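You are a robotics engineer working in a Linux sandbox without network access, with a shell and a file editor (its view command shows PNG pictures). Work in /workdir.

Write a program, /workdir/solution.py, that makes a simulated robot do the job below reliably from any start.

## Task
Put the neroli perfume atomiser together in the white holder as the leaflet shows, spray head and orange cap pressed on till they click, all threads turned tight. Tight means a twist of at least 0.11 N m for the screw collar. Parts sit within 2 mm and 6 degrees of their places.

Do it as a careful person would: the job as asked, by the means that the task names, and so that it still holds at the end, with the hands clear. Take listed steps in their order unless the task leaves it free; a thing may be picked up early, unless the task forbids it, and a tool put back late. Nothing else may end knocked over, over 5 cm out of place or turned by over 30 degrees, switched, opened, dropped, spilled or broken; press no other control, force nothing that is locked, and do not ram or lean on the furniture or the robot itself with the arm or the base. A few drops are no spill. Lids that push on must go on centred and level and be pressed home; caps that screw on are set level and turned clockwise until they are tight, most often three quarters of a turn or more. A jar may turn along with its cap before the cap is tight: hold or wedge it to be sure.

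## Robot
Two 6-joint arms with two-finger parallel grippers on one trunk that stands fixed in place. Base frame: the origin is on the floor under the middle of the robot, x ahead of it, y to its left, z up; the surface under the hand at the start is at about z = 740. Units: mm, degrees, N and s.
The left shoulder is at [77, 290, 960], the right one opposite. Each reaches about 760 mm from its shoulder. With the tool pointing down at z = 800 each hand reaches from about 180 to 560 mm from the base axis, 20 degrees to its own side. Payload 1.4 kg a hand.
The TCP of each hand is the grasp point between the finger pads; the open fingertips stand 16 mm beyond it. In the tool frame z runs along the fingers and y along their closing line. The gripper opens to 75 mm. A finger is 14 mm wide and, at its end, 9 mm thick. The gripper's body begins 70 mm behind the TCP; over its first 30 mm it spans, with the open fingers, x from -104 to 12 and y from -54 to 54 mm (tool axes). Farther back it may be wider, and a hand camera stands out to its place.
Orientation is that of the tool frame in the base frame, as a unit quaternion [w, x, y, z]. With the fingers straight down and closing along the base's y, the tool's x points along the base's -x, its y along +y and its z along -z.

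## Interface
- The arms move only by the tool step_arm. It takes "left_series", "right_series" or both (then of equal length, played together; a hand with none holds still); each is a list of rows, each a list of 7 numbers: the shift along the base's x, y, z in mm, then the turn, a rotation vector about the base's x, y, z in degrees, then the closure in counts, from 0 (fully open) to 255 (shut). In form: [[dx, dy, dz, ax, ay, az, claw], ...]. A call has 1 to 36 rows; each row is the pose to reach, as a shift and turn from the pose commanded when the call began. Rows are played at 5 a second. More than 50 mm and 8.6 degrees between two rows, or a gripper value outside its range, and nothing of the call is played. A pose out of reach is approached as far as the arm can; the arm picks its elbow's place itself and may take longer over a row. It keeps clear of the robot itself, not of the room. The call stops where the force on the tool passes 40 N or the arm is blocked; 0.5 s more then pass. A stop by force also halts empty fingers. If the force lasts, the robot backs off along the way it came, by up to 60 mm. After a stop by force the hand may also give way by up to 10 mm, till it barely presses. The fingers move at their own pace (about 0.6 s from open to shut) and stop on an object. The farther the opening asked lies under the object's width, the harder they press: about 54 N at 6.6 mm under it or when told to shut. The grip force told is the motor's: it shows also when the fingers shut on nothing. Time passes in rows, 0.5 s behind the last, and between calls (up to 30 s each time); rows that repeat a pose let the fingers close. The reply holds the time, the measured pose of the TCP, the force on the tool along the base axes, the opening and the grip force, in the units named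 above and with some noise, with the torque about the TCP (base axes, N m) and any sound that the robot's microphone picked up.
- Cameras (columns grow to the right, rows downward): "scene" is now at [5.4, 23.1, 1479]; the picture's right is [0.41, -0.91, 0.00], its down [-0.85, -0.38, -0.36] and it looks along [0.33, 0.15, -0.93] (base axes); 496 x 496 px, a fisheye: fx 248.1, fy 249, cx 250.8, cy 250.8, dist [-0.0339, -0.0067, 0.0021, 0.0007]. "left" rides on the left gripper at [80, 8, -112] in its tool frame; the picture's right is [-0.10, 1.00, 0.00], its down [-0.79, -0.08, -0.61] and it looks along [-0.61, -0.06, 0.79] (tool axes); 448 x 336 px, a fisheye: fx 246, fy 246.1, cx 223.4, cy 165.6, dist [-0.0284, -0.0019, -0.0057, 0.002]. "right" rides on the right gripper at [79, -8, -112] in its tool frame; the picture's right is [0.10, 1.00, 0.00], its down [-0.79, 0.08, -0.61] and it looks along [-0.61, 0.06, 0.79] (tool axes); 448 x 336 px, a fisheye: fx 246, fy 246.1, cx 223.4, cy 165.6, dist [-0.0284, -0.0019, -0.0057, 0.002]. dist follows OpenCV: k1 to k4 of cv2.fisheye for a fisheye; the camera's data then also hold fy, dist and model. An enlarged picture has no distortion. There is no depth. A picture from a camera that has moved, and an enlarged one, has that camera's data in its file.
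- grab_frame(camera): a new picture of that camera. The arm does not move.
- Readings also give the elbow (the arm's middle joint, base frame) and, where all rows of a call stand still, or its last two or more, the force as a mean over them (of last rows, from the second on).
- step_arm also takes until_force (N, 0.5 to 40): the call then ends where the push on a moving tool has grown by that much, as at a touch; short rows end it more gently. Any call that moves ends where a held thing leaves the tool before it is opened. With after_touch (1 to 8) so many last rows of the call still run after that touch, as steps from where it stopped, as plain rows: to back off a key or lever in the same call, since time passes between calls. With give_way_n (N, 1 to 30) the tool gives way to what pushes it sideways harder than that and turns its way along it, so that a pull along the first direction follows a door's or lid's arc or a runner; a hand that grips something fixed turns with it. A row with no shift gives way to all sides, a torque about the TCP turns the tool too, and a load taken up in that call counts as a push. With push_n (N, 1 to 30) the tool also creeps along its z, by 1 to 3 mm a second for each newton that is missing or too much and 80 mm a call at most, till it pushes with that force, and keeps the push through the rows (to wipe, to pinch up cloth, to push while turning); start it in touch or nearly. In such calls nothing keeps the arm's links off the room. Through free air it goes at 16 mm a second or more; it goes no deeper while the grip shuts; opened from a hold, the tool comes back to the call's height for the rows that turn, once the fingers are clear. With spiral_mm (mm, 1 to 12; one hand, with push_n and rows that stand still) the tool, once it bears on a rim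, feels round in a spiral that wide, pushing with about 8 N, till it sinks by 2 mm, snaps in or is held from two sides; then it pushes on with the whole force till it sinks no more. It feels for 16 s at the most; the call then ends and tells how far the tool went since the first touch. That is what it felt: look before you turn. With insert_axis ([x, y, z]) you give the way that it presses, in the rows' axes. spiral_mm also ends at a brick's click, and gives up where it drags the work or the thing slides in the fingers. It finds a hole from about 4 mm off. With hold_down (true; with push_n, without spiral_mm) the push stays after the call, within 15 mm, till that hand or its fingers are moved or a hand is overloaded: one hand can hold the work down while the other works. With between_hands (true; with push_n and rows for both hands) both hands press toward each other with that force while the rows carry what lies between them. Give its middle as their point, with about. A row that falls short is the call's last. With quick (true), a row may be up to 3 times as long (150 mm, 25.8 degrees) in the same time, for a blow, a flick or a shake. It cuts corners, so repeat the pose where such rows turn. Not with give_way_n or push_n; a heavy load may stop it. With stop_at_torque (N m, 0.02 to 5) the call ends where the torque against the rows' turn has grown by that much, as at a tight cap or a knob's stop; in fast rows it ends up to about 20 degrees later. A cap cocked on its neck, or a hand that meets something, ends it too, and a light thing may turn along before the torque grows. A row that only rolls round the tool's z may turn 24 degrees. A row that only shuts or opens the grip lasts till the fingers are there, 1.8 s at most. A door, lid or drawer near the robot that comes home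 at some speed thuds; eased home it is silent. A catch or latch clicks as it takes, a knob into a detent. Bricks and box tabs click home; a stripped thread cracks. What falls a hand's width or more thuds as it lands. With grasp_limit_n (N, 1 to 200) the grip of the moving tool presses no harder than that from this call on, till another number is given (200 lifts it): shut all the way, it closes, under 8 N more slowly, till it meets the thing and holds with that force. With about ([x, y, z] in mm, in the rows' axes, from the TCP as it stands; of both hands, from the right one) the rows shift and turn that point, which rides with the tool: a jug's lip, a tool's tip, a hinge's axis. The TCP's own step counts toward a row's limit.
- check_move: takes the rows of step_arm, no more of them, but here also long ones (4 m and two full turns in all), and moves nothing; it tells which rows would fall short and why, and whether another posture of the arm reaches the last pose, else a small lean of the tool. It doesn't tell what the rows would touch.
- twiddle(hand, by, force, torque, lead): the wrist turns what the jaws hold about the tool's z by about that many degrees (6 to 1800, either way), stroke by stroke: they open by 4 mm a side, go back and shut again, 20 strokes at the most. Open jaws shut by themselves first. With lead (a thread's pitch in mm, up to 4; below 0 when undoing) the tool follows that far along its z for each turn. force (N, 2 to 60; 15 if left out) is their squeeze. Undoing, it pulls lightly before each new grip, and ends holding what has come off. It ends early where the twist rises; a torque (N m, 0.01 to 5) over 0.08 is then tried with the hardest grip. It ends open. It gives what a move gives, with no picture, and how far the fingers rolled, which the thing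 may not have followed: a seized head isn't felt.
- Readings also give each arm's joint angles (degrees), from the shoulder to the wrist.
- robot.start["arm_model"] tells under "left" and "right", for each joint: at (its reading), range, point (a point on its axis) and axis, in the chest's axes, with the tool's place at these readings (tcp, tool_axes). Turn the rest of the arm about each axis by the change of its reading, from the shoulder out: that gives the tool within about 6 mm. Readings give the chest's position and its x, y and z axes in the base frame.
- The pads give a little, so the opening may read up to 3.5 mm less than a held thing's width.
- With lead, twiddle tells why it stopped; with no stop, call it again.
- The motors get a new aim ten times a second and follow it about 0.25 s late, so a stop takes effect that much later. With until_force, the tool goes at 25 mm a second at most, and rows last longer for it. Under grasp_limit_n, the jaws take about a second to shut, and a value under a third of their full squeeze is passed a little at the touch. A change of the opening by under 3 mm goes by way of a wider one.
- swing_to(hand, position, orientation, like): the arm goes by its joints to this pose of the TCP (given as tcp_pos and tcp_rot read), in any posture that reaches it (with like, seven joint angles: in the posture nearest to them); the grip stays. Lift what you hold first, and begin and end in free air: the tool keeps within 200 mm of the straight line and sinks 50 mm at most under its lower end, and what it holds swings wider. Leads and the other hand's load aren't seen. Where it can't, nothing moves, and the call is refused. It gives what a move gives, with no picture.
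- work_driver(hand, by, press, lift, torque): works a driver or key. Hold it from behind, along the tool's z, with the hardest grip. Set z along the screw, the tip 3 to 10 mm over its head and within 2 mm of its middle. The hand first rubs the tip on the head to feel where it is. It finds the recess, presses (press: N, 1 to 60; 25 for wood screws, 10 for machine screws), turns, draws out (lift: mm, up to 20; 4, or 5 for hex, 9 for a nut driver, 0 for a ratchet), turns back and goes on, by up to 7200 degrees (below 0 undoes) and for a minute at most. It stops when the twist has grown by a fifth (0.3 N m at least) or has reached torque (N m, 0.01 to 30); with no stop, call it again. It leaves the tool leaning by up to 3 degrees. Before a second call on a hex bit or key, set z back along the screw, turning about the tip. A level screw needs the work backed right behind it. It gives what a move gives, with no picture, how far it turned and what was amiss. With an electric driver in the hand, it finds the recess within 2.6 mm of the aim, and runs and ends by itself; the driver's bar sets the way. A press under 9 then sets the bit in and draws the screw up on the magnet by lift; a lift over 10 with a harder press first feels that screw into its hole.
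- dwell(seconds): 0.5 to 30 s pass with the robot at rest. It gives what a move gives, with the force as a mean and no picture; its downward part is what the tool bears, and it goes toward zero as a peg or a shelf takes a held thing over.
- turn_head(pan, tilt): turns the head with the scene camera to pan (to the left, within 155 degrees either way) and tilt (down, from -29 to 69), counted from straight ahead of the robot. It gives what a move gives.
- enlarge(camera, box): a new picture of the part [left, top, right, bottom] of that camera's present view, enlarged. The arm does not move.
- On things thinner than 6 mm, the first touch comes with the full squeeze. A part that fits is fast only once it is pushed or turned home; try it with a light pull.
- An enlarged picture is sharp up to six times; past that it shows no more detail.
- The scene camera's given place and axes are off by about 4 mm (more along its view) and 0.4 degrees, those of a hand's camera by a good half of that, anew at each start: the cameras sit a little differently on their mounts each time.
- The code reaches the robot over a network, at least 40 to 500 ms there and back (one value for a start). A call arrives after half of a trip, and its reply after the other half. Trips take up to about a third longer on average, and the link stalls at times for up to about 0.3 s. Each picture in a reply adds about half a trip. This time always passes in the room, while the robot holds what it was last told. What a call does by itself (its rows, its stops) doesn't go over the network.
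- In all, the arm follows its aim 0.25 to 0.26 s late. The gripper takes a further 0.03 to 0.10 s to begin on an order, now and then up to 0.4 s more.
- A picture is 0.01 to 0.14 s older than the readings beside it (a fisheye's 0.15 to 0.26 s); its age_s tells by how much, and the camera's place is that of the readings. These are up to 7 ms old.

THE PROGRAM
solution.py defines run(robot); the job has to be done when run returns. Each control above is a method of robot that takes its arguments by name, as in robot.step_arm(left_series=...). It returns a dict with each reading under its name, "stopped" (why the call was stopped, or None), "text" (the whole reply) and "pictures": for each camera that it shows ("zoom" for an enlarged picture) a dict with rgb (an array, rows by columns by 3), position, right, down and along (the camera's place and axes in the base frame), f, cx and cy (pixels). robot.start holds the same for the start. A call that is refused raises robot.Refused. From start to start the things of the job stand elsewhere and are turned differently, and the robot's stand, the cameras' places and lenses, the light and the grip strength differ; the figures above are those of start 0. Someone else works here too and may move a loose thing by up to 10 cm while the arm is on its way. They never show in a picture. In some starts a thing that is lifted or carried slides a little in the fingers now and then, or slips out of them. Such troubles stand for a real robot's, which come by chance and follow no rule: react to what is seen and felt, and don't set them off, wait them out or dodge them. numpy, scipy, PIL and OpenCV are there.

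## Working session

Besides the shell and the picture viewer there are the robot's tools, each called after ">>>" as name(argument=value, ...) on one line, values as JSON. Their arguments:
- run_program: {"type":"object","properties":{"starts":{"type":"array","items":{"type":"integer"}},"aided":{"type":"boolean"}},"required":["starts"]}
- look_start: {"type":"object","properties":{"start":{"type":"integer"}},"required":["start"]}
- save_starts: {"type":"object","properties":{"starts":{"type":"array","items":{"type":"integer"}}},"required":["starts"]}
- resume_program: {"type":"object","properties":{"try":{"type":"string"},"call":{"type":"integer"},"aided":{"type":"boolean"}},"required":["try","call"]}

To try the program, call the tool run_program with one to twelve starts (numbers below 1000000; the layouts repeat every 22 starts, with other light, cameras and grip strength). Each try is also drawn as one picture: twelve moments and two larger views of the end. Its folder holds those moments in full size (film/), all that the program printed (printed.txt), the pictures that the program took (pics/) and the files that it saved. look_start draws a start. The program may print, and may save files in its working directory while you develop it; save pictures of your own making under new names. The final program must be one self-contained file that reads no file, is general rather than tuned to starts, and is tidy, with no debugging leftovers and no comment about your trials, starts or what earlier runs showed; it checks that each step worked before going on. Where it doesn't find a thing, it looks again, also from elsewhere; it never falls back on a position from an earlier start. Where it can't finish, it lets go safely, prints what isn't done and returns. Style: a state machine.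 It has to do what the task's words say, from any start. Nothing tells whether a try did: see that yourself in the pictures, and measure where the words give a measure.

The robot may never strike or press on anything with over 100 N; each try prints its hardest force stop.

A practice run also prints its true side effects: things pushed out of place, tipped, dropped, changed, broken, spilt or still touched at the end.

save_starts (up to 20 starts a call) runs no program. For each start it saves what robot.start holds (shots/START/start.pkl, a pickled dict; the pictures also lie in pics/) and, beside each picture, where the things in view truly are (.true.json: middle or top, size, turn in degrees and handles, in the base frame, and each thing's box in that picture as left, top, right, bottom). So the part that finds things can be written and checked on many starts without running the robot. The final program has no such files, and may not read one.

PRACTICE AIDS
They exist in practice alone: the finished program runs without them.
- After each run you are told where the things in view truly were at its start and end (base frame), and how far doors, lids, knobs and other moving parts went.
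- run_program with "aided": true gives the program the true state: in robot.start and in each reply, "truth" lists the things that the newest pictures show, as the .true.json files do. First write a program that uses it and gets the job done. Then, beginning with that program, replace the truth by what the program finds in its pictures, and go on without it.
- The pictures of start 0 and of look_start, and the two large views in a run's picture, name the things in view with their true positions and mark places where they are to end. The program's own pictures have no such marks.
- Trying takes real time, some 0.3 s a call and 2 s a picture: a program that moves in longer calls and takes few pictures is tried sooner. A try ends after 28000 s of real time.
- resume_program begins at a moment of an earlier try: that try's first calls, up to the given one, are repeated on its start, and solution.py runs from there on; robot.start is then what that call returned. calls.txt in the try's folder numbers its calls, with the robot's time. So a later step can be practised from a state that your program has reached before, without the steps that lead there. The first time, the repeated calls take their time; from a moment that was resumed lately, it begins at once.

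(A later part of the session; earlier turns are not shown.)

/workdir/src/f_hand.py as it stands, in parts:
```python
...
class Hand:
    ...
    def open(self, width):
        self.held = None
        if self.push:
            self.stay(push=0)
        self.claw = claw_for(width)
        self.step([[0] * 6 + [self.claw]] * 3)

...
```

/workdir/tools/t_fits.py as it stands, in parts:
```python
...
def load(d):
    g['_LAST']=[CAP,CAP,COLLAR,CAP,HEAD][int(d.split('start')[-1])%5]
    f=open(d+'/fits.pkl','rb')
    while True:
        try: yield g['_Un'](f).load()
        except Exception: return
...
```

```bash
cd /workdir && cat src/g_plan.py
```

```text
# ---------------------------------------------------------------- choosing a hand and a grip

LEANS = (0, 8, 15, 22, 29, 35, 40, 45, 51)
BACKWARD_LEANS = (-33, -26, -14)
CARRY_Z = 868.0
SPARE, SHUT = 7.0, 2.0

# A grip on a part: the hand's yaw from where the part faces and its lean; of a fallen part, whether it takes only
# the upper side, and where along its axis.
Grip = collections.namedtuple("Grip", "yaw lean shallow hold", defaults=(False, 0))
# A push with the shut fingers: the hand's yaw and lean, the push's heading from where the part faces, how far the
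# fingers are to the left of the part's middle, and how far the part is to go.
Shove = collections.namedtuple("Shove", "yaw lean way aside length")
# A hand takes the part with a grip and, with a yaw and a lean, fits it or else sets it down on a spot of the table.
Plan = collections.namedtuple("Plan", "cost hand grip yaw lean spot")
# The first half of such a plan: its cost, that of the hand's nearness to the table at this lean, and how the part then rests.
Opening = collections.namedtuple("Opening", "cost at_table hand grip held width lean rest")


def tips_level(axes):
    """How high the lowest point of the fingertips is over the TCP."""
    return min((axes @ (x, 0, FINGER_TIP_Z))[2] for x in (FINGER_NEAR_X, FINGER_LEVELS[0][1]))


def tool_on(part, place, yaw, lean):
    """The tool's pose that grips the upright part at this place."""
    axes = hand_axes(yaw, lean)
    pad = axes @ (1 + max(lean, 0) / 30, 0, FINGER_TIP_Z - part.pad_depth)
    return pose(place[:3, 3] + (-pad[0], -pad[1], part.tip_height - tips_level(axes)), axes)


def way_of(place, shove):
    return turn(Z * (facing(place) + shove.way)) @ X


def tool_behind(part, place, shove):
    """The tool's pose in which the shut fingers stand just behind the part, ready to push it."""
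    axes, way, middle = hand_axes(facing(place) + shove.yaw, shove.lean), way_of(place, shove), carry(place, Z * part.holds[0])
    low, high = part.levels(place)
    fingers = hand_points(SHUT) @ axes.T + Z * (low + 3.5 - tips_level(axes))
    fingers, left = fingers[fingers[:, 2] < high + 2], np.cross(Z, way)
    aside = shove.aside - FINGER_TIP_Z * axes[:, 2] @ left
    body = np.concatenate([share * (carry(place, part.corners()) - middle) for share in np.linspace(0, 1, 9)])
    across = body @ left - aside
    in_path = body[(across > (fingers @ left).min() - 3) & (across < (fingers @ left).max() + 3)]
    point = middle + aside * left - ((fingers @ way).max() - (in_path @ way).min(initial=0) + 3) * way
    return pose((*point[:2], low + 3.5 - tips_level(axes)), axes)


def tool_for(part, place, grip):
    """The tool's pose for this grip on the part, however that lies."""
    if isinstance(grip, Shove):
        return tool_behind(part, place, grip)
    if stands(place):
        return tool_on(part, place, facing(place) + grip.yaw, grip.lean)
    axes = hand_axes(facing(place) + grip.yaw, grip.lean)
    point = carry(place, Z * (grip.hold or part.holds[0])) - axes[:, 2] * (FINGER_TIP_Z - part.pad_depth)
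    point += axes[:, 1] * (axes[:, 1] @ (carry(place, part.middle) - point))
    low, high = part.levels(place)
    point[2] = max(point[2], low + 3.5 - tips_level(axes), grip.shallow * (high - 13 - tips_level(axes)))
    return pose(point, axes)


def grip_widths(part, place, tool):
    """The least and the greatest width at which these fingers may stop on the part."""
    line = place[:3, :3].T @ tool[:3, 1]
    along = int(np.abs(line).argmax())
    widest = (2 * part.half_size[0], 2 * part.half_size[1], np.ptp(part.span))[along]
    if part.period or along == 2:
        return widest, widest
    return part.grip_width, part.grip_width if stands(place) else widest


def opening_for(part, place, grip):
    return SHUT if isinstance(grip, Shove) else grip_widths(part, place, tool_for(part, place, grip))[1] + 2 * SPARE


class Clearance:
    """How high things stand at each spot of the table: for sure, and then perhaps within a few margins.

    The head sees the other things from one side only, so that they seem longer along its line of sight than they are.
    """

    MARGINS = (2, 6, 12, 22)
    ALONG_SIGHT = cell_of([GRID + reach * unit(GRID) for reach in (-18, 0, 18)])

    def __init__(self, others, places):
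        known = np.zeros_like(others)
        for thing, place in places.items():
            for block in blocks_of(thing):
                points = carry(place, block)
                known = np.maximum(known, footprint(points) * np.float32(points[:, 2].max()))
        sure = np.maximum(others[self.ALONG_SIGHT[..., 0], self.ALONG_SIGHT[..., 1]].min(axis=0), np.minimum(others, TABLE_Z + 24))
        self.maps = np.array([np.maximum(known, sure)]
                             + [cv2.dilate(np.maximum(known, others), disc(margin / CELL)) for margin in self.MARGINS])

    def gaps(self, points):
        """For each map, the least height of these points over what is below them."""
        cells = cell_of(points)
        return (points[:, 2] - self.maps[:, cells[:, 0], cells[:, 1]]).min(axis=1)

    def cost(self, tool, width):
        """A price for how near the hand comes to things; the farther from the TCP, the less sure is a point's height."""
        points = hand_points(round(width))
        placed = carry(tool, points) - 0.04 * np.outer(np.hypot(points[:, 0], points[:, 2]), Z)
        return float(np.array([100, 22, 12, 4, 0.7]) @ (self.gaps(placed) < 1.5))

    def hidden_share(self, eye, points):
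        """The share of the points that things on the table hide from the eye."""
        rays = points[:, None] + (eye - points)[:, None] * np.linspace(0.04, 0.9, 30)[None, :, None]
        cells = cell_of(rays)
        return float((rays[..., 2] < self.maps[0][cells[..., 0], cells[..., 1]] - 1).any(axis=1).mean())


def posture_cost(side, tools):
    room = min(posture(side, tool).room for tool in tools)
    return 50 / room if room > 3 else 150 - room


def view_pose(side, tool):
    """A pose back along the fingers from this one, at carrying height."""
    return eased(side, tool, lambda view: view @ pose(Z * max(CARRY_Z + 20 - view[2, 3], 40) / view[2, 2]))


def set_down_pose(part, held, yaw, lean, spot):
    """The tool's pose in which the part, held like this, touches the table at the spot."""
    return part.resting(hand_axes(yaw, lean) @ held[:3, :3], spot) @ inverse(held)


def pitch_of(held, lean):
    """By how much more a hand must lean to hold the part upright; None if it holds the part by its ends."""
    axis = hand_axes(0, lean) @ held[:3, 2]
    return None if abs(axis[1]) > 0.7 else np.degrees(np.arctan2(axis[0], axis[2]))


class Planner:
    """Chooses how to bring a part to the work: at once, or by way of a spot where it is set down a better way."""

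    DETOUR = 6.0

    def __init__(self, hands, part, places, fitted, others, spots):
        self.hands, self.part, self.holder = hands, part, places[HOLDER]
        rest = {thing: place for thing, place in places.items() if thing is not part}
        self.on_table = Clearance(others, rest)
        self.at_work = Clearance(others, {thing: place for thing, place in rest.items() if thing not in fitted})
        self.on_bare_table = Clearance(np.full_like(others, TABLE_Z), {})
        away = np.linalg.norm(spots - self.holder[:2, 3], axis=1)
        cells = cell_of(spots)
        crowded = cv2.dilate(self.on_table.maps[-1], disc(20 / CELL))[cells[:, 0], cells[:, 1]] > TABLE_Z + 1
        self.spots = spots[(away > 100) & (away < 330) & ~crowded]

    @staticmethod
    def cost(hand, tool, width, clearance, lift, seen=None):
        """The price of a pose of the hand, from which it must be able to rise by lift and to see some points."""
        askew = wrap(heading(tool[:3, 1]) - 90 - heading(tool[:3, 3] - arm_base(hand.side)))
        if abs(askew) > 120:
            return 1000.0
        cost = posture_cost(hand.side, [tool, raised(tool, lift)]) + (askew / 70) ** 2
        if cost < 100:
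            cost += min(posture_cost(hand.side, [raised(tool, max(lift, CARRY_Z - tool[2, 3]))]), 8) / 2
            gaps = (gap_between(tool, shunned) for shunned in hand.shunned)
            cost += sum(6 * np.exp(-(angle / 20) ** 2) for distance, angle in gaps if distance < 190)
            cost += clearance.cost(tool, width)
            if seen is not None:
                cost += 8 * clearance.hidden_share(carry(raised(tool, 15), hand.mount[:3, 3]), seen)
        return cost

    def picks(self, place, leans, step=12, clearance=None):
        """For each hand, lean and kind of grip on the part, the cheapest grip: its cost, hand, grip, tool and opening."""
        part = self.part
        if lies(place):
            kinds = [(0,), (180,)] + ([(90, 270)] if np.ptp(part.span) < 55 else [])
        else:
            kinds = [(90, 270), (0, 180)] if part.period else [range(0, 360, step)]
        seen = carry(place, part.corners() * (0.9, 0.9, 0) + Z * (part.span[1] / 3 if stands(place) else part.holds[0]))
        depths, holds = ((False, True), part.holds) if lies(place) and part is FLASK else ((False,), (0,))
        for hand, lean, yaws, shallow, hold in itertools.product(self.hands, leans, kinds, depths, holds):
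            options = []
            for grip in (Grip(yaw, lean, shallow, hold) for yaw in yaws):
                tool = tool_for(part, place, grip)
                width = grip_widths(part, place, tool)[1] + 2 * SPARE
                cost = self.cost(hand, tool, width, clearance or self.on_table, np.abs(part.span).max() + 15, seen)
                options.append((cost + 3 * shallow + holds.index(hold), hand, grip, tool, width))
            yield min(options, key=lambda option: option[0])

    def easiest(self, place):
        return min(self.picks(place, LEANS, 6), key=lambda option: option[0])

    def outlook(self, place):
        """Roughly what it costs to bring the part from this place to the work."""
        return min([plan.cost for plan in self.direct(place)] + [self.easiest(place)[0] + 2 * self.DETOUR])

    def fit(self, hand, held, width, lean, step=12):
        """The cheapest yaw for fitting the part, held like this, and its cost."""
        part = self.part
        yaws = range(0, 360, step)
        if part.period:
            yaws = heading(self.holder[:3, 0]) - heading(hand_axes(0, lean) @ held[:3, 0]) + np.array([0, 180])
        rim = carry(self.holder, HOLDER.corners()[4:] + 2 * Z)
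        options = []
        for yaw in yaws:
            axes = hand_axes(yaw, lean)
            tool = pose(self.holder[:3, 3] + Z * part.seat - axes @ held[:3, 3], axes)
            options.append((self.cost(hand, tool, width, self.at_work, part.clear - part.seat + 15, rim), yaw))
        cost, yaw = min(options)
        return cost + ((lean - 15) / 16) ** 2 + 1.2 * max(abs(lean) - 38, 0) + 4 * (part is FLASK and width < 50), yaw

    def direct(self, place, leans=LEANS, step=12):
        """Plans that take the part straight to the work; a part that can stand must stand for that."""
        for cost, hand, grip, tool, width in self.picks(place, leans, step) if stands(place) or self.part is PUMP else ():
            held = inverse(tool) @ place
            pitch = pitch_of(held, grip.lean)
            if cost < 500 and pitch is not None and -40 < grip.lean + pitch < 54:
                extra, yaw = self.fit(hand, held, width, grip.lean + pitch, step)
                yield Plan(cost + extra, hand, grip, yaw, grip.lean + pitch, None)

    def turns(self, held, lean):
        """Ways to set the part down no less upright than it is.

        Each is the hand's lean, the lean that would leave the part exactly at rest, and a price for what it has to rock.
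        """
        pitch = pitch_of(held, lean)
        if pitch is None:
            yield lean, lean, 0
            return
        for aim in (0, 90, -90, 180):
            if abs(aim) < abs(pitch) + 45 and (aim or self.part is not PUMP):
                exact = lean + wrap(pitch - aim)
                slack = 0.6 * (90 - self.part.tipping if abs(aim) == 90 else self.part.tipping)
                for taken in {np.clip(exact, *limits) for limits in ((-34, 50), (-24, 42), (-12, 34))}:
                    if abs(exact - taken) <= slack:
                        yield taken, exact, 6 * ((exact - taken) / slack) ** 2

    def openings(self, place, leans, step):
        """Ways to take the part and to lean it for setting it down, the best first."""
        found = []
        for cost, hand, grip, tool, width in self.picks(place, leans, step):
            held = inverse(tool) @ place
            for lean, exact, price in self.turns(held, grip.lean) if cost < 500 else ():
                low = self.on_bare_table.cost(set_down_pose(self.part, held, 0, lean, (400, 0)), width)
                rest = hand_axes(0, exact) @ held[:3, :3]
                found.append(Opening(cost + price + (lean / 40) ** 2, low, hand, grip, held, width, lean, rest))
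        return sorted(found, key=lambda opening: opening.cost + opening.at_table)

    def remainder(self, place):
        """Roughly what the job will still cost with the part at rest like this."""
        if stands(place) or self.part is PUMP:
            leans = (15, 29) if stands(place) else (51,)
            return min((plan.cost for plan in self.direct(place, leans, 36)), default=1000)
        cost = next((opening.cost + opening.at_table for opening in self.openings(place, (-26, 40, 51), 36)
                     if tilt_of(opening.rest) < tilt_of(place) - 45), 1000)
        return (cost + self.DETOUR + 8) * (1 if lies(place) else 2)

    def set_downs(self, hand, held, width, lean):
        """For some yaws of a hand that leans so, the cheapest spot: its cost, the yaw and the spot."""
        base = arm_base(hand.side)[:2]
        spots = [spot for spot in self.spots if 220 < np.linalg.norm(spot - base) < 520]
        for askew in range(-100, 101, 25):
            options = []
            for spot in spots:
                yaw = heading(spot - base) + askew
                tool = set_down_pose(self.part, held, yaw, lean, spot)
                cost = self.cost(hand, tool, width, self.on_table, 60)
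                cost += 50 * (self.on_table.gaps(carry(tool @ held, self.part.corners()))[3] < -3)
                options.append((cost + np.linalg.norm(spot - self.holder[:2, 3]) / 150, yaw, spot))
            yield from sorted(options, key=lambda option: option[0])[:2]

    def detours(self, place):
        """Plans that set the part down on the table first."""
        tried = collections.Counter()
        for cost, _, hand, grip, held, width, lean, rest in self.openings(place, LEANS + BACKWARD_LEANS, 6):
            quarter_turns = round(tilt_of(rest) / 90)
            tried[quarter_turns] += 1
            if tried[quarter_turns] <= 3:
                for extra, yaw, spot in self.set_downs(hand, held, width, lean):
                    if extra < 100:
                        after = self.remainder(self.part.resting(turn(Z * yaw) @ rest, spot))
                        yield Plan(cost + extra + self.DETOUR + after, hand, grip, yaw, lean, spot)

    def shoves(self, place):
        """Plans that push the part along the table; their cost includes that of a grip where it then lies."""
        part = self.part
        middle, corners = carry(place, part.middle), carry(place, part.corners())
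        foot = np.c_[(corners - 3.5 * unit(corners - middle))[:, :2], np.full(len(corners), part.levels(place)[0] + 4)]
        for way, length in itertools.product(range(0, 360, 15), (22, 48)):
            shift = length * way_of(place, Shove(0, 0, way, 0, length))
            now, *on_the_way, there = (self.on_table.gaps(foot + share * shift)[0] for share in (0, 0.4, 0.7, 1))
            if there < 0 or min(on_the_way) < min(now, 0):
                continue
            options = []
            for hand, yaw, lean, aside in itertools.product(self.hands, (90, 180, 270), (0, 15, 29, 40), (-4, 0, 4)):
                shove = Shove(way + yaw, lean, way, aside, length)
                tool = tool_behind(part, place, shove)
                cost = self.cost(hand, tool, SHUT, self.on_table, 30) + abs(aside) / 2 + lean / 20
                if cost < 60:
                    cost += max(self.on_table.cost(pose(share * shift) @ tool, SHUT) for share in (0.6, 1.15)) / 2
                options.append((cost, hand, shove))
            cost, hand, shove = min(options, key=lambda option: option[0])
            if cost < 60:
                yield Plan(cost + length / 15 + self.pick_cost(pose(shift) @ place), hand, shove, None, None, None)

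    def pick_cost(self, place):
        return min(option[0] for option in self.picks(place, (0, 15, 29, 45), 15))

    def best(self, place):
        """The cheapest plan for the part at this place, on the table or on the work."""
        if stands(place) and np.linalg.norm((place - self.holder)[:2, 3]) < 8:
            plans = [Plan(cost + ((grip.lean - 15) / 16) ** 2, hand, grip, facing(place) + grip.yaw, grip.lean, None)
                     for cost, hand, grip, _, _ in self.picks(place, LEANS, clearance=self.at_work)]
        else:
            plans = list(self.direct(place))
            if min((plan.cost for plan in plans), default=1000) > 2 * self.DETOUR:
                plans += [*self.direct(place, step=4), *self.detours(place)]
        return min(plans, key=lambda plan: plan.cost, default=None)

    def view_of_work(self, hand):
        """A pose from which the hand's camera has the holder well in view."""
        rim = carry(self.holder, HOLDER.corners()[4:] + 2 * Z)
        tools = [tool_on(COLLAR, raised(self.holder, 60), yaw, lean) for yaw in range(0, 360, 12) for lean in (15, 29, 40)]
        return view_pose(hand.side, min(tools, key=lambda tool: self.cost(hand, tool, 73, self.at_work, 60, rim)))

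    def search_pose(self, hand, target, askew):
        """A pose high over the table from which the hand's camera looks aslant at the target."""
        yaw = heading(target - arm_base(hand.side)) + askew
        return eased(hand.side, pose(np.r_[target[:2], CARRY_Z + 60] - turn(Z * yaw) @ (120, 0, 0), hand_axes(yaw, 15)))


def stroke_yaws(hand, place, lean, first, clearance):
    """The yaws, clockwise from the first, through which the hand can turn the collar."""
    yaws = []
    for yaw in first - np.arange(0, 151, 5):
        tool = tool_on(COLLAR, place, yaw, lean)
        if posture(hand.side, hand.reading_at(tool)).room < 14 or clearance.cost(tool, 40) > 10:
            break
        yaws.append(yaw)
    return yaws


def plan_strokes(hand, place, clearance):
    """The lean and the yaws of a long stroke for screwing the collar."""
    bearing = heading(place[:3, 3] - arm_base(hand.side))
    options = [(lean, stroke_yaws(hand, place, lean, bearing + first, clearance))
               for lean in LEANS[1:-1] for first in (75, 60, 45, 30, 15, 0)]
    return max(options, key=lambda option: len(option[1]) - option[0] / 3)
```

```bash
cd /workdir && ls runs | wc -l && ls runs/036_start222 | head -30 && cat tools/tr.py && cat tools/st.py | head -60
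```

```text
207
calls.txt
ck_028_plan.pk
ck_093_plan.pk
ck_161_plan.pk
ck_191_plan.pk
ck_221_plan.pk
ck_252_plan.pk
ck_287_plan.pk
ck_335_plan.pk
ck_361_plan.pk
ck_470_plan.pk
ck_519_plan.pk
film
film.png
fits.pkl
locs.pkl
log.txt
ov_031_0.jpg
ov_033_0.jpg
ov_037_0.jpg
ov_050_0.jpg
ov_054_0.jpg
ov_055_0.jpg
ov_057_0.jpg
ov_058_0.jpg
ov_071_0.jpg
ov_072_0.jpg
ov_078_0.jpg
ov_079_0.jpg
ov_097_0.jpg
# tr.py run name... : changes of true poses over a run
import sys,pickle,glob
d=glob.glob('/workdir/runs/'+sys.argv[1])[0]; f=open(d+'/rec.pkl','rb'); last={}
while True:
    try: r=pickle.load(f)
    except EOFError: break
    for t in r['r'].get('truth',[]) or []:
        if any(k in t['name'] for k in sys.argv[2:]):
            v=(*t['centre'],t['yaw'],t['tilt']); o=last.get(t['name'])
            if o is None or max(abs(a-b) for a,b in zip(v,o))>1.5: print(r['n'],r['tag'],t['name'],v); last[t['name']]=v
import sys,glob,re
for d in sorted(sum((glob.glob(f'/workdir/runs/{k}_start*') for k in sys.argv[1:]),[]),key=lambda s:(s.split('_start')[0],int(s.split('_start')[1]))):
    out=[];cur=None
    for l in open(d+'/log.txt'):
        l=re.sub(r'np.float64\(([-0-9.]{1,6})[0-9]*\)',r'\1',l)
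        m=re.match(r'== (\d+) (\w+) (.*) t=',l)
        if m:
            part=m.group(3).split()[-1]
            if part!=cur: cur=part; out.append(' | '+part+':')
            s=m.group(2)
            if s in('insert','search','set_down','put_aside'): out.append({'insert':'i','search':'S','set_down':'D','put_aside':'A'}[s])
        elif l.startswith('plan ('):
            m=re.match(r"plan \(([\d.]+), '(\w)\w+', Grip\(yaw=[^,]*, lean=([-\d]+)",l)
            if m: out.append(f' {m.group(2)}{m.group(3)}'+(f'(c{float(m.group(1)):.0f})' if float(m.group(1))>15 else ''))
        elif l.startswith('TROUBLE'): out.append('!')
    print(d.split('/')[-1][:3],d.split('start')[-1],''.join(out).replace(' | 0:',''))
```

```bash
cd /workdir && cat src/e_survey.py
```

```text
# ---------------------------------------------------------------- finding things on the table

CELL = 2.0
GRID = np.dstack(np.meshgrid(np.arange(140, 900, CELL), np.arange(-820, 820, CELL), indexing="ij"))
UNDER_PLATE = (GRID[..., 0] < PLATE_FRONT) & (np.abs(GRID[..., 1]) < PLATE_HALF_WIDTH)


def cell_of(points):
    cells = np.round((np.asarray(points)[..., :2] - GRID[0, 0]) / CELL).astype(int)
    return np.clip(cells, 0, np.array(GRID.shape[:2]) - 1)


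def footprint(points):
    """The mask of the cells that these points enclose."""
    return cv2.fillConvexPoly(np.zeros(GRID.shape[:2], np.uint8), cv2.convexHull(cell_of(points)[:, ::-1].astype(np.int32)), 1)


def disc(radius):
    size = 2 * int(round(radius)) + 1
    return cv2.getStructuringElement(cv2.MORPH_ELLIPSE, (size, size))


def wood_pixels(red, yellow):
    """The pixels of the commonest tint; warm tints count more than those of grey and white things."""
    weights = np.exp(5 * np.minimum(red + yellow, 0.8))
    counts, steps, _ = np.histogram2d(red.ravel(), yellow.ravel(), 60, [(-0.3, 0.9)] * 2, weights=weights.ravel())
    row, column = np.unravel_index(cv2.GaussianBlur(counts, (0, 0), 3).argmax(), counts.shape)
    distance = np.hypot(red - steps[row], yellow - steps[column])
    return distance < distance.min() + 0.15


@functools.lru_cache(maxsize=6)
def colour_classes(picture):
    """Masks of the colours that matter, judged against the wood of the table in the same picture."""
    logs = np.log(picture.smooth + 4)
    red, yellow, light = logs[..., 0] - logs[..., 1], logs[..., 1] - logs[..., 2], logs.mean(axis=2)
    woody = wood_pixels(red, yellow)
    red, yellow = red - np.median(red[woody]), yellow - np.median(yellow[woody])
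    wood = (red + yellow > -0.28) & (red < 0.1) & (yellow < 0.2) & (light > np.median(light[woody]) - 0.9)
    weight = (wood & (red < 0.07) & (light > np.median(light[woody]) - 0.45)).astype(np.float32) + 0.02 * woody + 1e-5
    light = light - cv2.blur(light * weight, (151, 151)) / cv2.blur(weight, (151, 151))
    neutral = (red + yellow < -0.3) & (red > -0.3)
    return {"wood": wood & (light > -0.75),
            HOLDER: neutral & (light > -0.1),
            PUMP: neutral & (light > 0),
            STAND: neutral & (light < 0),
            FLASK: (red > 0.08) & (red < 0.42) & (yellow > -0.25) & (yellow < 0.15) & (light > -1.0),
            COLLAR: (yellow > 0.2) & (yellow > 1.6 * red),
            HEAD: (light < -0.8) & (red < 0.15),
            CAP: (red > 0.27) & (yellow > 0.08) & (yellow < 0.6)}


def silhouette(picture, points):
    """The mask that these base-frame points enclose in the picture."""
    mask = np.zeros((picture.height, picture.width), np.uint8)
    pixels = np.clip(picture.pixels_of(points), -4000, 4000)
    return cv2.fillConvexPoly(mask, cv2.convexHull(pixels.round().astype(np.int32)), 1)


def nearness(spots, around):
    """How likely a part is to lie there, when it is expected somewhere round a point."""
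    return np.clip((620 - np.linalg.norm(spots - around[:2], axis=-1)) / 320, 0, 1)


class Survey:
    """Wide pictures of the table, laid onto a grid of it."""

    # For each thing: the height of its colour's middle, the radius it fills, and the ring around that is free of it.
    BLOBS = {HOLDER: (27, 34, 60, 76), STAND: (42, 30, 66, 80), FLASK: (42, 18, 42, 56), PUMP: (7, 6, 20, 28),
             COLLAR: (9, 12, 22, 30), HEAD: (7, 6, 13, 19), CAP: (22, 14, 32, 42)}

    def __init__(self, pictures, classes=None):
        self.pictures, self.laid = pictures, {}
        self.classes = classes or [colour_classes(picture) for picture in pictures]

    def without(self, known, hands):
        """The survey with the known things and the arms taken for bare wood; what has a colour of its own stays on the holder."""
        blocks = [(thing, carry(place, block)) for thing, place in known.items() for block in blocks_of(thing)]
        blocks += [(hand, block) for hand in hands for block in arm_blocks(hand.side, hand.reading)]
        classes = [{colour: mask.copy() for colour, mask in masks.items()} for masks in self.classes]
        for (picture, masks), (owner, points) in itertools.product(zip(self.pictures, classes), blocks):
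            covered = cv2.dilate(silhouette(picture, points), disc(4)) > 0
            for colour in ("wood", PUMP, STAND) if owner is HOLDER else masks:
                masks[colour][covered] = colour == "wood"
        return Survey(self.pictures, classes)

    def lay(self, masks, z):
        """Mean of the pictures' masks on the level z, and where any picture shows that level."""
        total, seen = np.zeros((2, *GRID.shape[:2]), np.float32)
        for picture, mask in zip(self.pictures, masks):
            corners = GRID[[0, -1, -1, 0], [0, 0, -1, -1]].mean(axis=0) + 100 * np.array([(0, 0), (1, 0), (1, 1), (0, 1)])
            rays = carry(inverse(picture.pose), np.c_[corners, np.full(4, z)])
            lens = np.array([[picture.focal[0], 0, picture.centre[0]], [0, picture.focal[1], picture.centre[1]], Z])
            warp = lens @ np.linalg.lstsq(np.c_[((corners - GRID[0, 0]) / CELL)[:, ::-1], np.ones(4)], rays, rcond=None)[0].T
            both = cv2.warpPerspective(np.dstack([mask, np.ones_like(mask)]).astype(np.float32), warp, GRID.shape[1::-1],
                                       flags=cv2.INTER_LINEAR | cv2.WARP_INVERSE_MAP)
            total, seen = total + both[..., 0], seen + both[..., 1]
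        return total / np.maximum(seen, 1e-3), seen > 0.5

    def share(self, colour, z, inner, outer):
        """How much of the ring between two radii around each cell has this colour."""
        ring = disc(outer / CELL).astype(np.float32)
        if inner:
            hole = disc(inner / CELL)
            ring -= np.pad(hole, (len(ring) - len(hole)) // 2)
        if (colour, z) not in self.laid:
            self.laid[colour, z] = self.lay([masks[colour] for masks in self.classes], z)[0]
        return cv2.filter2D(self.laid[colour, z], -1, ring / ring.sum())

    def blob(self, thing, fallen):
        """The level at which the thing's colour is looked for, and its three radii."""
        height, *radii = self.BLOBS[thing]
        return TABLE_Z + (min(height, thing.half_size[1] + 5) if fallen else height), *radii

    def lookalikes(self, part):
        """A map, from 0 to 1, of where something has the colour of this part."""
        z, radius, _, _ = self.blob(part, True)
        return np.clip(4 * self.share(part, z, 0, radius + 6), 0, 1)

    def candidates(self, thing, around=None, fallen=False, lookalikes=0, count=5):
        """Places where the colours suit the thing, the likeliest first, each with a weight.

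        The weight is low far from the point that the thing is expected round, and where it has lookalikes.
        """
        z, radius, inner, outer = self.blob(thing, fallen)
        weight = np.min([np.linalg.norm(GRID - arm_base(side)[:2], axis=2) for side in SIDES], axis=0) < 790
        weight = weight * ~UNDER_PLATE * (1 - 0.6 * lookalikes) * (1 if around is None else nearness(GRID, around))
        score = self.share(thing, z, 0, radius) * np.clip(1 - 1.7 * self.share(thing, z, inner, outer), 0, 1)
        score *= np.clip(5 * self.share("wood", z, inner, outer + 15), 0, 1) * weight
        score = cv2.GaussianBlur(score, (0, 0), max(radius / 4 / CELL, 0.7))
        peaks = np.argwhere((score == maximum_filter(score, int(2 * inner / CELL))) & (score > 0.05))
        peaks = peaks[np.argsort(-score[peaks[:, 0], peaks[:, 1]])[:count]]
        return [(np.r_[GRID[row, column], z], weight[row, column]) for row, column in peaks]

    def heights(self):
        """A map of how high things may stand, by how much of the wood they hide."""
        masks = [cv2.morphologyEx((~classes["wood"]).astype(np.uint8), cv2.MORPH_CLOSE, disc(2)) for classes in self.classes]
        masks = [cv2.morphologyEx(mask, cv2.MORPH_OPEN, disc(3)) for mask in masks]
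        heights = np.full(GRID.shape[:2], TABLE_Z, np.float32)
        standing = np.ones(GRID.shape[:2], bool)
        for z in TABLE_Z + np.arange(0, 170, 6):
            standing &= self.lay(masks, z)[0] > 0.5
            heights[standing] = z + 6
        heights[standing] = TABLE_Z + 300
        wood = cv2.morphologyEx((self.share("wood", TABLE_Z, 0, 20) > 0.9).astype(np.uint8), cv2.MORPH_OPEN, disc(8))
        table = cv2.fillConvexPoly(np.zeros_like(wood), cv2.convexHull(cv2.findNonZero(wood)), 1)
        heights[(table == 0) & (np.linalg.norm(GRID, axis=2) < 550)] = TABLE_Z
        heights[UNDER_PLATE] = PLATE_TOP
        return heights

    def bare_spots(self):
        """Spots of the table with nothing but wood round them."""
        return GRID[::20, ::20][self.share("wood", TABLE_Z, 0, 45)[::20, ::20] > 0.97]


def blocks_of(thing):
    """Convex blocks that hold the thing, as their corners."""
    def block(x, y, low, high):
        return np.array([(u, v, z) for u in (-x, x) for v in (-y, y) for z in (low, high)])
    extra = {HOLDER: [block(64, 11, -27.4, -21)], STAND: [block(32, 32, 0, 5.5), block(32, 16, 0, 82)]}
    return extra.get(thing, []) + ([] if thing is STAND else [thing.corners()])


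def doubt_of(place, *sigmas):
    """The covariance, in a thing's own axes, of shifts along and turns about the base's axes."""
    back = np.kron(np.eye(2), place[:3, :3].T)
    return back @ variances(*sigmas) @ back.T


def upright_turns(thing):
    return [turn(Z * yaw) for yaw in (np.arange(0, thing.period, 5) if thing.period else [0])]


def fallen_turns(part, tilts=(90,)):
    """The ways in which a part can lie on its side, with its axis tilted so far."""
    yaws, rolls = range(0, 360, 10), (0, 90) if part.period else (0,)
    return [turn(Z * yaw) @ turn(Y * tilt) @ turn(Z * roll) for tilt, yaw, roll in itertools.product(tilts, yaws, rolls)]


def opposite(part, place):
    """The part at rest in the same place, with its ends changed round."""
    if lies(place) and part in (PUMP, COLLAR):
        return about(carry(place, part.middle), turn(Z * 180)) @ place
    return place @ about(part.middle, turn(Y * 180))


def on_ray(picture, thing, rotation, point, level):
    """The thing at rest on that level, turned like this, with its middle seen at this point."""
    eye, height = picture.pose[:3, 3], carry(thing.resting(rotation, point, level), thing.middle)[2]
    return thing.resting(rotation, eye + (point - eye) * (height - eye[2]) / (point[2] - eye[2]), level)


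def outlines(picture, thing, place):
    """The masks of the thing and of the thing grown by some millimetres; of the pump, only its head."""
    corners = thing.corners()
    if thing is PUMP:
        corners[:, 2] = np.maximum(corners[:, 2], 0)
    return [silhouette(picture, carry(place, corners + grow * np.sign(corners - corners.mean(axis=0)))) > 0 for grow in (0, 8)]


def colour_share(picture, thing, place):
    """How well the thing's colour fills its outline and, unless that colour is common, keeps within it."""
    colours, (outline, nearby) = colour_classes(picture)[thing], outlines(picture, thing, place)
    if thing is PUMP and lies(place):
        colours = colours | colour_classes(picture)[STAND]
    if thing in (PUMP, STAND):
        return min(1.0, (colours & outline).sum() / max((0.25 if thing is PUMP else 0.65) * outline.sum(), 1))
    return (colours & outline).sum() / max((colours & nearby).sum(), 0.15 * outline.sum(), 1)


def table_share(picture, thing, place, known):
    """How sure the wood or the known things round its outline make it that the thing is on the table, and no drawing."""
    outline, nearby = outlines(picture, thing, place)
    ground = colour_classes(picture)["wood"].copy()
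    for other, at in known.items():
        for block in blocks_of(other):
            ground |= silhouette(picture, carry(at, block)) > 0
    return min(1.0, 3 * (ground & nearby & ~outline).sum() / max((nearby & ~outline).sum(), 1))


def can_rest(thing, place, known):
    """Whether the thing is borne by the table or the holder at this place, and is clear of the known things."""
    middle = carry(place, thing.middle)
    core = (middle + carry(place, thing.corners())) / 2
    for other, at in known.items():
        if {thing, other} != {PUMP, STAND} and other.shape.hides(carry(inverse(at), middle), carry(inverse(at), core), 0).any():
            return False
    return thing.levels(place)[0] < TABLE_Z + 20 or (np.abs(carry(inverse(known[HOLDER]), middle)[:2]) < (50, 42)).all()


# A pose in the base frame, how sure it is that the thing is there, and how much the edges speak for just this pose.
Sighting = collections.namedtuple("Sighting", "place worth evidence")


def locate(picture, thing, guesses, known, window, count=8):
    """Sightings of the thing near these poses at rest."""
    to_camera, eye = inverse(picture.pose), picture.pose[:3, 3]
    blockers = [(other.shape, to_camera @ place, 1.0) for other, place in known.items()]
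    for frame in search_shape(picture, thing.shape, [to_camera @ guess for guess in guesses], window, blockers, count):
        guess = min(guesses, key=lambda other: np.abs((to_camera @ other - frame)[:3, :3]).sum())
        lean = 6 if lies(guess) else 0.4
        prior = near(to_camera @ guess, doubt_of(guess, 30, 30, 8, lean, lean, 15))
        length = np.ptp(thing.span) * picture.focal[0] / np.linalg.norm(frame[:3, 3])
        reaches = [reach for reach in (14, 9, 6) if lies(guess) and reach < length / 16] + [4, 3, 2, 2]
        fit = fit_shape([picture], thing.shape, frame, prior, blockers, reaches)
        place = picture.pose @ fit.frame
        worth = fit.support * colour_share(picture, thing, place) * table_share(picture, thing, place, known)
        if stands(guess):
            place = upright(place[:3, 3], heading(place[:3, 0]))
        ray, afloat = unit(place[:3, 3] - eye), thing.levels(place)[0] - thing.levels(guess)[0]
        place = pose(-afloat * ray / ray[2]) @ place
        if (stands(guess) or abs(afloat) < 16) and can_rest(thing, place, known):
            yield Sighting(place, worth, (fit.support - 0.45) * fit.count)


def locate_part(picture, part, middle, known, fallen):
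    """Sightings of the part whose middle is seen near this point, the surest first.

    A fallen part may also lie on the holder or lean against something. The pump can stand only in its stand.
    """
    if part is PUMP and STAND in known and np.linalg.norm(middle[:2] - known[STAND][:2, 3]) < 6:
        sightings = locate(picture, PUMP, [raised(known[STAND], PUMP.foot)], known, 2)
        return sorted(sightings, key=lambda sighting: -sighting.worth)
    ways = [] if part is PUMP else [(upright_turns(part), TABLE_Z, 1.0)]
    if fallen:
        ways.append((fallen_turns(part, (LYING_TILT.get(part, 90),)), TABLE_Z, 1.0))
        ways += [([turn(Y * 180)], TABLE_Z, 1.0)] * (part in (COLLAR, HEAD, CAP))
        ways += [(fallen_turns(part, (62, 76, 104, 118)), TABLE_Z, 0.75)] * (part in (FLASK, PUMP, CAP))
        if np.linalg.norm(middle[:2] - known[HOLDER][:2, 3]) < 80:
            ways.append((fallen_turns(part), known[HOLDER][2, 3], 0.75))
    window = {PUMP: 22, STAND: 25, FLASK: 22 + 12 * fallen}.get(part, 12)
    sightings = []
    for rotations, level, weight in ways:
        if all(sighting.worth < weight - 0.1 for sighting in sightings) or weight == 1:
            guesses = [on_ray(picture, part, rotation, middle, level) for rotation in rotations]
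            sightings += [sighting._replace(worth=sighting.worth * (1 + weight) / 2)
                          for sighting in locate(picture, part, guesses, known, window)]
    return sorted(sightings, key=lambda sighting: -sighting.worth)


def likeliest(part, places, views, known):
    """Of these poses and their opposites, the one that the views bear out best, as the last view shows it.

    A view is a picture and a pose that tells where it shows the part.
    """
    distinct = []
    for place in places + [opposite(part, place) for place in places]:
        if not any(np.abs(np.abs(place[2, 0]) - np.abs(other[2, 0])) * bool(part.period) < 0.5
                   and angle_between(place[:3, 2], other[:3, 2]) < 12 for other in distinct):
            distinct.append(place)
    best, most = places[0], -np.inf
    for place in distinct:
        level = known[HOLDER][2, 3] if part.levels(place)[0] > TABLE_Z + 14 else TABLE_Z
        total = 3.0 * stands(place) - 8.0 * (lies(place) and abs(tilt_of(place) - LYING_TILT.get(part, 90)) > 10)
        for picture, seen in views:
            guess = on_ray(picture, part, place[:3, :3], carry(seen, part.middle), level)
            sighting = max(locate(picture, part, [guess], known, 12, 3), key=lambda found: found.evidence, default=None)
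            total += sighting.evidence if sighting else -10
        if sighting and total > most:
            best, most = sighting.place, total
    return best


class Lookout:
    """The camera in the robot's head."""

    def __init__(self, robot):
        self.robot, self.lens = robot, Picture(robot.start["pictures"]["scene"])

    def face(self, point):
        tilt = np.degrees(np.arctan2(1485 - point[2], np.hypot(*point[:2]) - 25))
        self.robot.turn_head(pan=float(heading(point)), tilt=float(min(tilt, 68)))

    def picture(self, offset, half):
        middle = np.clip(self.lens.centre + offset, half, self.lens.width - half)
        box = [int(value) for value in (*(middle - half), *(middle + half))]
        picture = Picture(self.robot.enlarge(camera="scene", box=box)["pictures"]["zoom"])
        self.lens.pose = picture.pose
        return picture

    def close_up(self, point, _radius):
        """The sharpest enlargement round a point; it is wide enough for any part."""
        return self.picture(self.lens.pixels_of(point) - self.lens.centre, 42)

    def find_holder(self, pans, tilt):
        pictures = []
        for pan in pans:
            self.robot.turn_head(pan=pan, tilt=tilt)
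            pictures.append(self.picture(0, 85))
        best = Sighting(None, 0.55, 0)
        for middle, _ in Survey(pictures).candidates(HOLDER, count=6):
            self.face(middle)
            guesses = [HOLDER.resting(rotation, middle) for rotation in upright_turns(HOLDER)]
            best = max([best, *locate(self.picture(0, 42), HOLDER, guesses, {}, 16)], key=lambda sighting: sighting.worth)
            if best.worth > 0.7:
                break
        return best.place

    def overview(self):
        return Survey([self.picture(np.array([right, down]), 62) for right in (-58, 58) for down in (-58, 58)])
```

```bash
cd /workdir && ls runs/*/rec.pkl 2>/dev/null | wc -l; ls runs/036_start222 | grep -v '^ov_\|^ck_'; cat exp/dev.py | head -120; grep -il "moved by\|someone" runs/*/printed.txt runs/*/calls.txt 2>/dev/null | head
```

```text
194
calls.txt
film
film.png
fits.pkl
locs.pkl
log.txt
pics
printed.txt
rec.pkl
solution.py


# ======================= dev overlay (never in the final program)
import pickle, io, time, traceback, os, resource
np.set_printoptions(precision=1,suppress=True,linewidth=200)
_LOG=[None]; T0=time.time()
def log(*a):
    if _LOG[0] is None: _LOG[0]=open('log.txt','w')
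    print(*a,file=_LOG[0],flush=True)
class Rec:
    def __init__(s,robot,n=0):
        s.r=robot; s.start=robot.start; s.Refused=robot.Refused; s.n=n; s.f=open('rec.pkl','wb'); s.tag=None; s.truth={}
        s.put('start',{},robot.start)
    def put(s,name,kw,r):
        d={k:v for k,v in r.items() if k!='pictures'}
        d['pictures']={c:{k:v for k,v in p.items() if k!='rgb'} for c,p in r.get('pictures',{}).items()}
        for t in r.get('truth',[]) or []: s.truth[t['name']]=t
        pickle.dump(dict(n=s.n,name=name,kw=kw,r=d,tag=s.tag),s.f); s.f.flush()
        if name in('step_arm','twiddle','dwell'):
            for h in('left','right'):
                if h+'_series' in kw or kw.get('hand')==h:
                    rows=kw.get(h+'_series',[[]]); o={k:v for k,v in kw.items() if 'series' not in k}
                    extra=[l for l in r['text'].split('\n') if not l.startswith(('left_','right_','chest','clock','head pan')) and 'joints allow' not in l and 'stops so far' not in l]
                    log(f"  {s.n} {h[0]} {len(rows)}x{np.array(rows[-1])} {o or ''} -> {np.array(r[h+'_tcp_pos'])} F{np.array(r[h+'_contact_force'])} T{r[h+'_torque']} w{r[h+'_width']} g{r[h+'_grip_force']}",*extra)
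    def __getattr__(s,name):
        def f(**kw):
            s.n+=1
            r=getattr(s.r,name)(**kw); s.put(name,kw,r); return r
        return f
REC=[None]
def overlay(P,shape,frame,blockers,text,name):
    im=(255*(P.rgb/255.)**0.7).astype(np.uint8); sc=1.5
    im=cv2.resize(im,None,fx=sc,fy=sc,interpolation=cv2.INTER_CUBIC)
    for u,v in visible_edges(P,shape,frame,blockers,spacing=5)[1]: cv2.circle(im,(int(((u+.5)*sc-.5)*16),int(((v+.5)*sc-.5)*16)),14,(0,255,0),-1,cv2.LINE_AA,4)
    if P.width==448: im=im[::-1,::-1].copy()
    cv2.putText(im,text,(3,20),0,.7,(255,255,0),2,cv2.LINE_AA)
    k=0
    while os.path.exists(f'ov_{REC[0].n:03d}_{k}.jpg'): k+=1
    cv2.imwrite(f'ov_{REC[0].n:03d}_{k}.jpg',im[:,:,::-1])
_best_fit=best_fit
def best_fit(picture,thing,frame,spread,window,blockers,*a,**k):
    fit=_best_fit(picture,thing,frame,spread,window,blockers,*a,**k)
    d=twist_of(inverse(frame)@fit.frame)
    log(f'  {REC[0].n} fit {thing.name} s={fit.support:.2f} n={fit.count} d={d} sig={np.sqrt(np.diag(spread))} f={picture.focal[0]:.0f} dist={np.linalg.norm(frame[:3,3]):.0f}')
    overlay(picture,thing.shape,fit.frame,blockers,f'{REC[0].n} {thing.name} {fit.support:.2f}',thing.name)
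    with open('fits.pkl','ab') as f: _Pk(f).dump(dict(n=REC[0].n,thing=thing.name,frame=frame,fit=fit.frame,support=fit.support,spread=spread,window=window,tag=REC[0].tag,
        pic=dict(rgb=picture.rgb.astype(np.uint8),position=picture.pose[:3,3],right=picture.pose[:3,0],down=picture.pose[:3,1],along=picture.pose[:3,2],f=picture.focal[0],cx=picture.centre[0],cy=picture.centre[1]),blockers=blockers))
    return fit
def _names():
    d={}
    for k,v in globals().items():
        if k.startswith('_'): continue
        if isinstance(v,Thing): d[id(v)]=k; d[id(v.shape)]=k+'.shape'
        elif isinstance(v,type) and v.__module__==Thing.__module__: d[id(v)]=k
    for s in(-1,1): d[id(FINGER_SOLIDS[s])]=f'FINGER_SOLIDS[{s}]'
    d[id(REC[0])]='REC[0]'
    return d
class _Pk(pickle.Pickler):
    def __init__(s,f): super().__init__(f); s.names=_names()
    def persistent_id(s,o): return s.names.get(id(o))
class _Un(pickle.Unpickler):
    def persistent_load(s,p): return eval(p,globals())
def checkpoint(job,state):
    import gzip
    log(f'== {REC[0].n} {state} {job.part.name if job.todo else 0} t={time.time()-T0:.0f} rss={resource.getrusage(0).ru_maxrss//1024} cpu={time.process_time():.0f}'); REC[0].tag=state
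    if state=='plan':
        b,job.backdrop=job.backdrop,None
        with gzip.open(f'ck_{REC[0].n:03d}_{state}.pk','wb',1) as f: _Pk(f).dump(job)
        job.backdrop=b
def restore(path):
    import gzip
    return _Un(gzip.open(path,'rb')).load()
NAMES={FLASK:'neroli flask',PUMP:'spray pump',COLLAR:'screw collar',HEAD:'spray head',CAP:'perfume overcap',STAND:'pump holder'}
_locate=locate
_locate_part=locate_part
def _desc(thing,place): return None if place is None else (carry(place,thing.middle),round(facing(place)),round(tilt_of(place)))
_likeliest=likeliest
def likeliest(part,places,views,known):
    place=_likeliest(part,places,views,known); log(f'  {REC[0].n} likeliest of {len(places)} in {len(views)} views',_desc(part,place)); return place
def locate_part(picture,thing,middle,known,*a,**k):
    found=_locate_part(picture,thing,middle,known,*a,**k); place,worth=found[0][:2] if found else (None,0)
    t=REC[0].truth.get(NAMES.get(thing))
    log(f'  {REC[0].n} locate {thing.name} at {middle[:2]} ->',_desc(thing,place),f'{worth:.2f}',t and (t['centre'],t['yaw'],t['tilt']))
    with open('locs.pkl','ab') as f: _Pk(f).dump(dict(n=REC[0].n,thing=thing,middle=middle,known=known,place=place,worth=worth,truth=t,args=a,
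        pic=dict(rgb=picture.rgb.astype(np.uint8),position=picture.pose[:3,3],right=picture.pose[:3,0],down=picture.pose[:3,1],along=picture.pose[:3,2],f=picture.focal[0],cx=picture.centre[0],cy=picture.centre[1])))
    return found
```

```bash
cd /workdir && cat > /tmp/mv.py <<'E'
import glob,pickle,numpy as np,collections
cnt=collections.Counter(); n=0
for d in sorted(glob.glob('/workdir/runs/0[123]*_start*')):
    try: f=open(d+'/rec.pkl','rb')
    except: continue
    last={}; got=False
    while True:
        try: r=pickle.load(f)
        except Exception: break
        for t in r['r'].get('truth',[]) or []:
            got=True
            c=np.array(t.get('centre',[0,0,0]),float); o=last.get(t['name'])
            if o is not None and np.linalg.norm(c-o[0])>12 and abs(c[2]-o[0][2])<2 and o[2]<3 and t['tilt']<3 and c[2]<830 and r['tag'] in('start','survey','plan','approach','search','carry','insert',None):
                print(d.split('/')[-1],r['n'],r['tag'],'prev',o[1],t['name'],o[0],'->',c); cnt[t['name']]+=1
            last[t['name']]=(c,(r['n'],r['tag']),t['tilt'])
    n+=got
print(n,cnt)
E
python3 /tmp/mv.py | tail -90
```

```text
014_start0 181 approach prev (180, 'approach') screw collar [414.  69. 748.] -> [398. 127. 748.]
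014_start10 294 approach prev (293, 'approach') perfume overcap [ 340. -556.  761.] -> [ 276. -576.  761.]
014_start10 295 approach prev (294, 'approach') perfume overcap [ 276. -576.  761.] -> [ 253. -583.  761.]
015_start1 43 carry prev (42, 'carry') neroli flask [416. 187. 814.] -> [463.  24. 815.]
015_start13 44 carry prev (43, 'carry') neroli flask [ 321. -377.  813.] -> [ 490. -313.  814.]
015_start9 273 survey prev (224, 'survey') spray pump [ 507. -187.  797.] -> [ 481. -214.  797.]
016_start18 55 carry prev (54, 'carry') neroli flask [520.  24. 821.] -> [467.  26. 822.]
016_start18 313 approach prev (312, 'approach') perfume overcap [ 487. -164.  761.] -> [ 420. -137.  761.]
016_start2 540 approach prev (539, 'approach') perfume overcap [ 393. -193.  761.] -> [ 454. -159.  761.]
017_start19 216 approach prev (215, 'approach') screw collar [ 389. -512.  748.] -> [ 406. -567.  748.]
017_start26 269 approach prev (268, 'approach') perfume overcap [529. -45. 761.] -> [568. -95. 761.]
017_start26 270 approach prev (269, 'approach') perfume overcap [568. -95. 761.] -> [ 579. -110.  761.]
017_start27 168 approach prev (167, 'approach') screw collar [ 324. -201.  748.] -> [ 338. -173.  748.]
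017_start27 169 approach prev (168, 'approach') screw collar [ 338. -173.  748.] -> [ 348. -149.  748.]
020_start45 641 approach prev (640, 'approach') perfume overcap [553. -36. 761.] -> [ 513. -119.  761.]
020_start48 50 carry prev (49, 'carry') perfume overcap [529. -45. 761.] -> [623. -82. 761.]
020_start52 252 approach prev (251, 'approach') screw collar [ 451. -433.  748.] -> [ 408. -434.  748.]
020_start52 288 carry prev (287, 'carry') spray head [ 392. -476.  747.] -> [ 383. -497.  747.]
023_start66 384 approach prev (383, 'approach') perfume overcap [ 522. -202.  761.] -> [ 496. -253.  761.]
023_start74 156 approach prev (155, 'approach') screw collar [ 451. -433.  748.] -> [ 401. -421.  748.]
024_start88 55 carry prev (54, 'carry') neroli flask [557.  63. 820.] -> [461.  23. 821.]
024_start90 49 carry prev (48, 'carry') neroli flask [ 508. -251.  825.] -> [ 515. -123.  825.]
025_start102 247 approach prev (246, 'approach') screw collar [ 404. -412.  748.] -> [ 414. -438.  748.]
025_start102 248 approach prev (247, 'approach') screw collar [ 414. -438.  748.] -> [ 426. -469.  748.]
025_start110 505 approach prev (504, 'approach') spray head [ 453. -268.  747.] -> [ 430. -346.  747.]
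025_start113 241 approach prev (240, 'approach') pump holder [ 543. -176.  781.] -> [ 555. -173.  781.]
026_start111 364 approach prev (363, 'approach') spray head [391.  36. 747.] -> [352.  74. 747.]
026_start111 365 approach prev (364, 'approach') spray head [352.  74. 747.] -> [330.  95. 747.]
026_start125 52 carry prev (51, 'carry') spray pump [513.  84. 797.] -> [503.  96. 797.]
026_start125 52 carry prev (51, 'carry') pump holder [513.  84. 781.] -> [504.  96. 781.]
026_start127 51 carry prev (50, 'carry') perfume overcap [590. -52. 761.] -> [611. -36. 761.]
027_start115 56 carry prev (55, 'carry') spray head [ 497. -406.  747.] -> [ 257. -711.  747.]
027_start117 488 approach prev (487, 'approach') screw collar [ 391. -218.  748.] -> [ 384. -171.  748.]
027_start117 489 approach prev (488, 'approach') screw collar [ 384. -171.  748.] -> [ 380. -148.  748.]
027_start119 359 approach prev (358, 'approach') screw collar [ 500. -425.  748.] -> [ 508. -465.  748.]
027_start119 360 approach prev (359, 'approach') screw collar [ 508. -465.  748.] -> [ 514. -491.  748.]
027_start126 51 carry prev (50, 'carry') spray head [ 459. -369.  747.] -> [ 530. -367.  747.]
028_start149 443 approach prev (442, 'approach') perfume overcap [590. -52. 761.] -> [655. -56. 761.]
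028_start149 444 approach prev (443, 'approach') perfume overcap [655. -56. 761.] -> [683. -57. 761.]
028_start150 50 carry prev (49, 'carry') neroli flask [524.  21. 822.] -> [470.  24. 822.]
028_start150 311 approach prev (310, 'approach') spray head [445. -67. 747.] -> [484. -77. 747.]
028_start150 312 approach prev (311, 'approach') spray head [484. -77. 747.] -> [523. -87. 747.]
029_start157 49 carry prev (48, 'carry') neroli flask [ 424. -214.  827.] -> [ 419. -312.  828.]
029_start157 338 approach prev (337, 'approach') perfume overcap [ 516. -464.  761.] -> [ 556. -412.  761.]
029_start157 339 approach prev (338, 'approach') perfume overcap [ 556. -412.  761.] -> [ 569. -394.  761.]
029_start163 440 approach prev (439, 'approach') perfume overcap [ 416. -237.  761.] -> [ 404. -156.  761.]
029_start163 441 approach prev (440, 'approach') perfume overcap [ 404. -156.  761.] -> [ 401. -139.  761.]
029_start173 408 approach prev (407, 'approach') perfume overcap [ 400. -422.  761.] -> [ 384. -362.  761.]
029_start173 409 approach prev (408, 'approach') perfume overcap [ 384. -362.  761.] -> [ 376. -330.  761.]
031_start185 169 approach prev (168, 'approach') screw collar [ 500. -425.  748.] -> [ 453. -424.  748.]
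031_start185 170 approach prev (169, 'approach') screw collar [ 453. -424.  748.] -> [ 422. -423.  748.]
033_start188 599 approach prev (598, 'approach') screw collar [ 454. -183.  748.] -> [ 426. -225.  748.]
033_start188 600 approach prev (599, 'approach') screw collar [ 426. -225.  748.] -> [ 408. -250.  748.]
033_start194 459 approach prev (458, 'approach') spray head [445. -67. 747.] -> [496. -81. 747.]
033_start203 52 carry prev (51, 'carry') spray head [ 497. -406.  747.] -> [ 444. -434.  747.]
034_start211 155 approach prev (154, 'approach') screw collar [ 483. -105.  748.] -> [512. -99. 748.]
034_start211 156 approach prev (155, 'approach') screw collar [512. -99. 748.] -> [537. -96. 748.]
034_start214 332 approach prev (331, 'approach') spray head [ 459. -369.  747.] -> [ 480. -317.  747.]
034_start214 333 approach prev (332, 'approach') spray head [ 480. -317.  747.] -> [ 488. -297.  747.]
035_start201 264 approach prev (263, 'approach') screw collar [ 286. -346.  748.] -> [ 317. -312.  748.]
035_start201 265 approach prev (264, 'approach') screw collar [ 317. -312.  748.] -> [ 337. -288.  748.]
035_start202 302 approach prev (301, 'approach') screw collar [ 463. -183.  748.] -> [ 431. -233.  748.]
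035_start202 303 approach prev (302, 'approach') screw collar [ 431. -233.  748.] -> [ 425. -244.  748.]
035_start303 675 approach prev (674, 'approach') perfume overcap [590. -52. 761.] -> [526. -83. 761.]
036_start222 342 approach prev (341, 'approach') screw collar [456. -20. 748.] -> [501. -22. 748.]
036_start223 311 approach prev (310, 'approach') perfume overcap [ 516. -464.  761.] -> [ 552. -421.  761.]
036_start223 312 approach prev (311, 'approach') perfume overcap [ 552. -421.  761.] -> [ 576. -391.  761.]
036_start227 273 approach prev (272, 'approach') spray head [ 294. -433.  747.] -> [ 248. -458.  747.]
036_start227 274 approach prev (273, 'approach') spray head [ 248. -458.  747.] -> [ 217. -475.  747.]
036_start229 269 approach prev (268, 'approach') spray head [ 332. -253.  747.] -> [ 321. -314.  747.]
180 Counter({'screw collar': 23, 'perfume overcap': 21, 'spray head': 15, 'neroli flask': 7, 'spray pump': 2, 'pump holder': 2})
```

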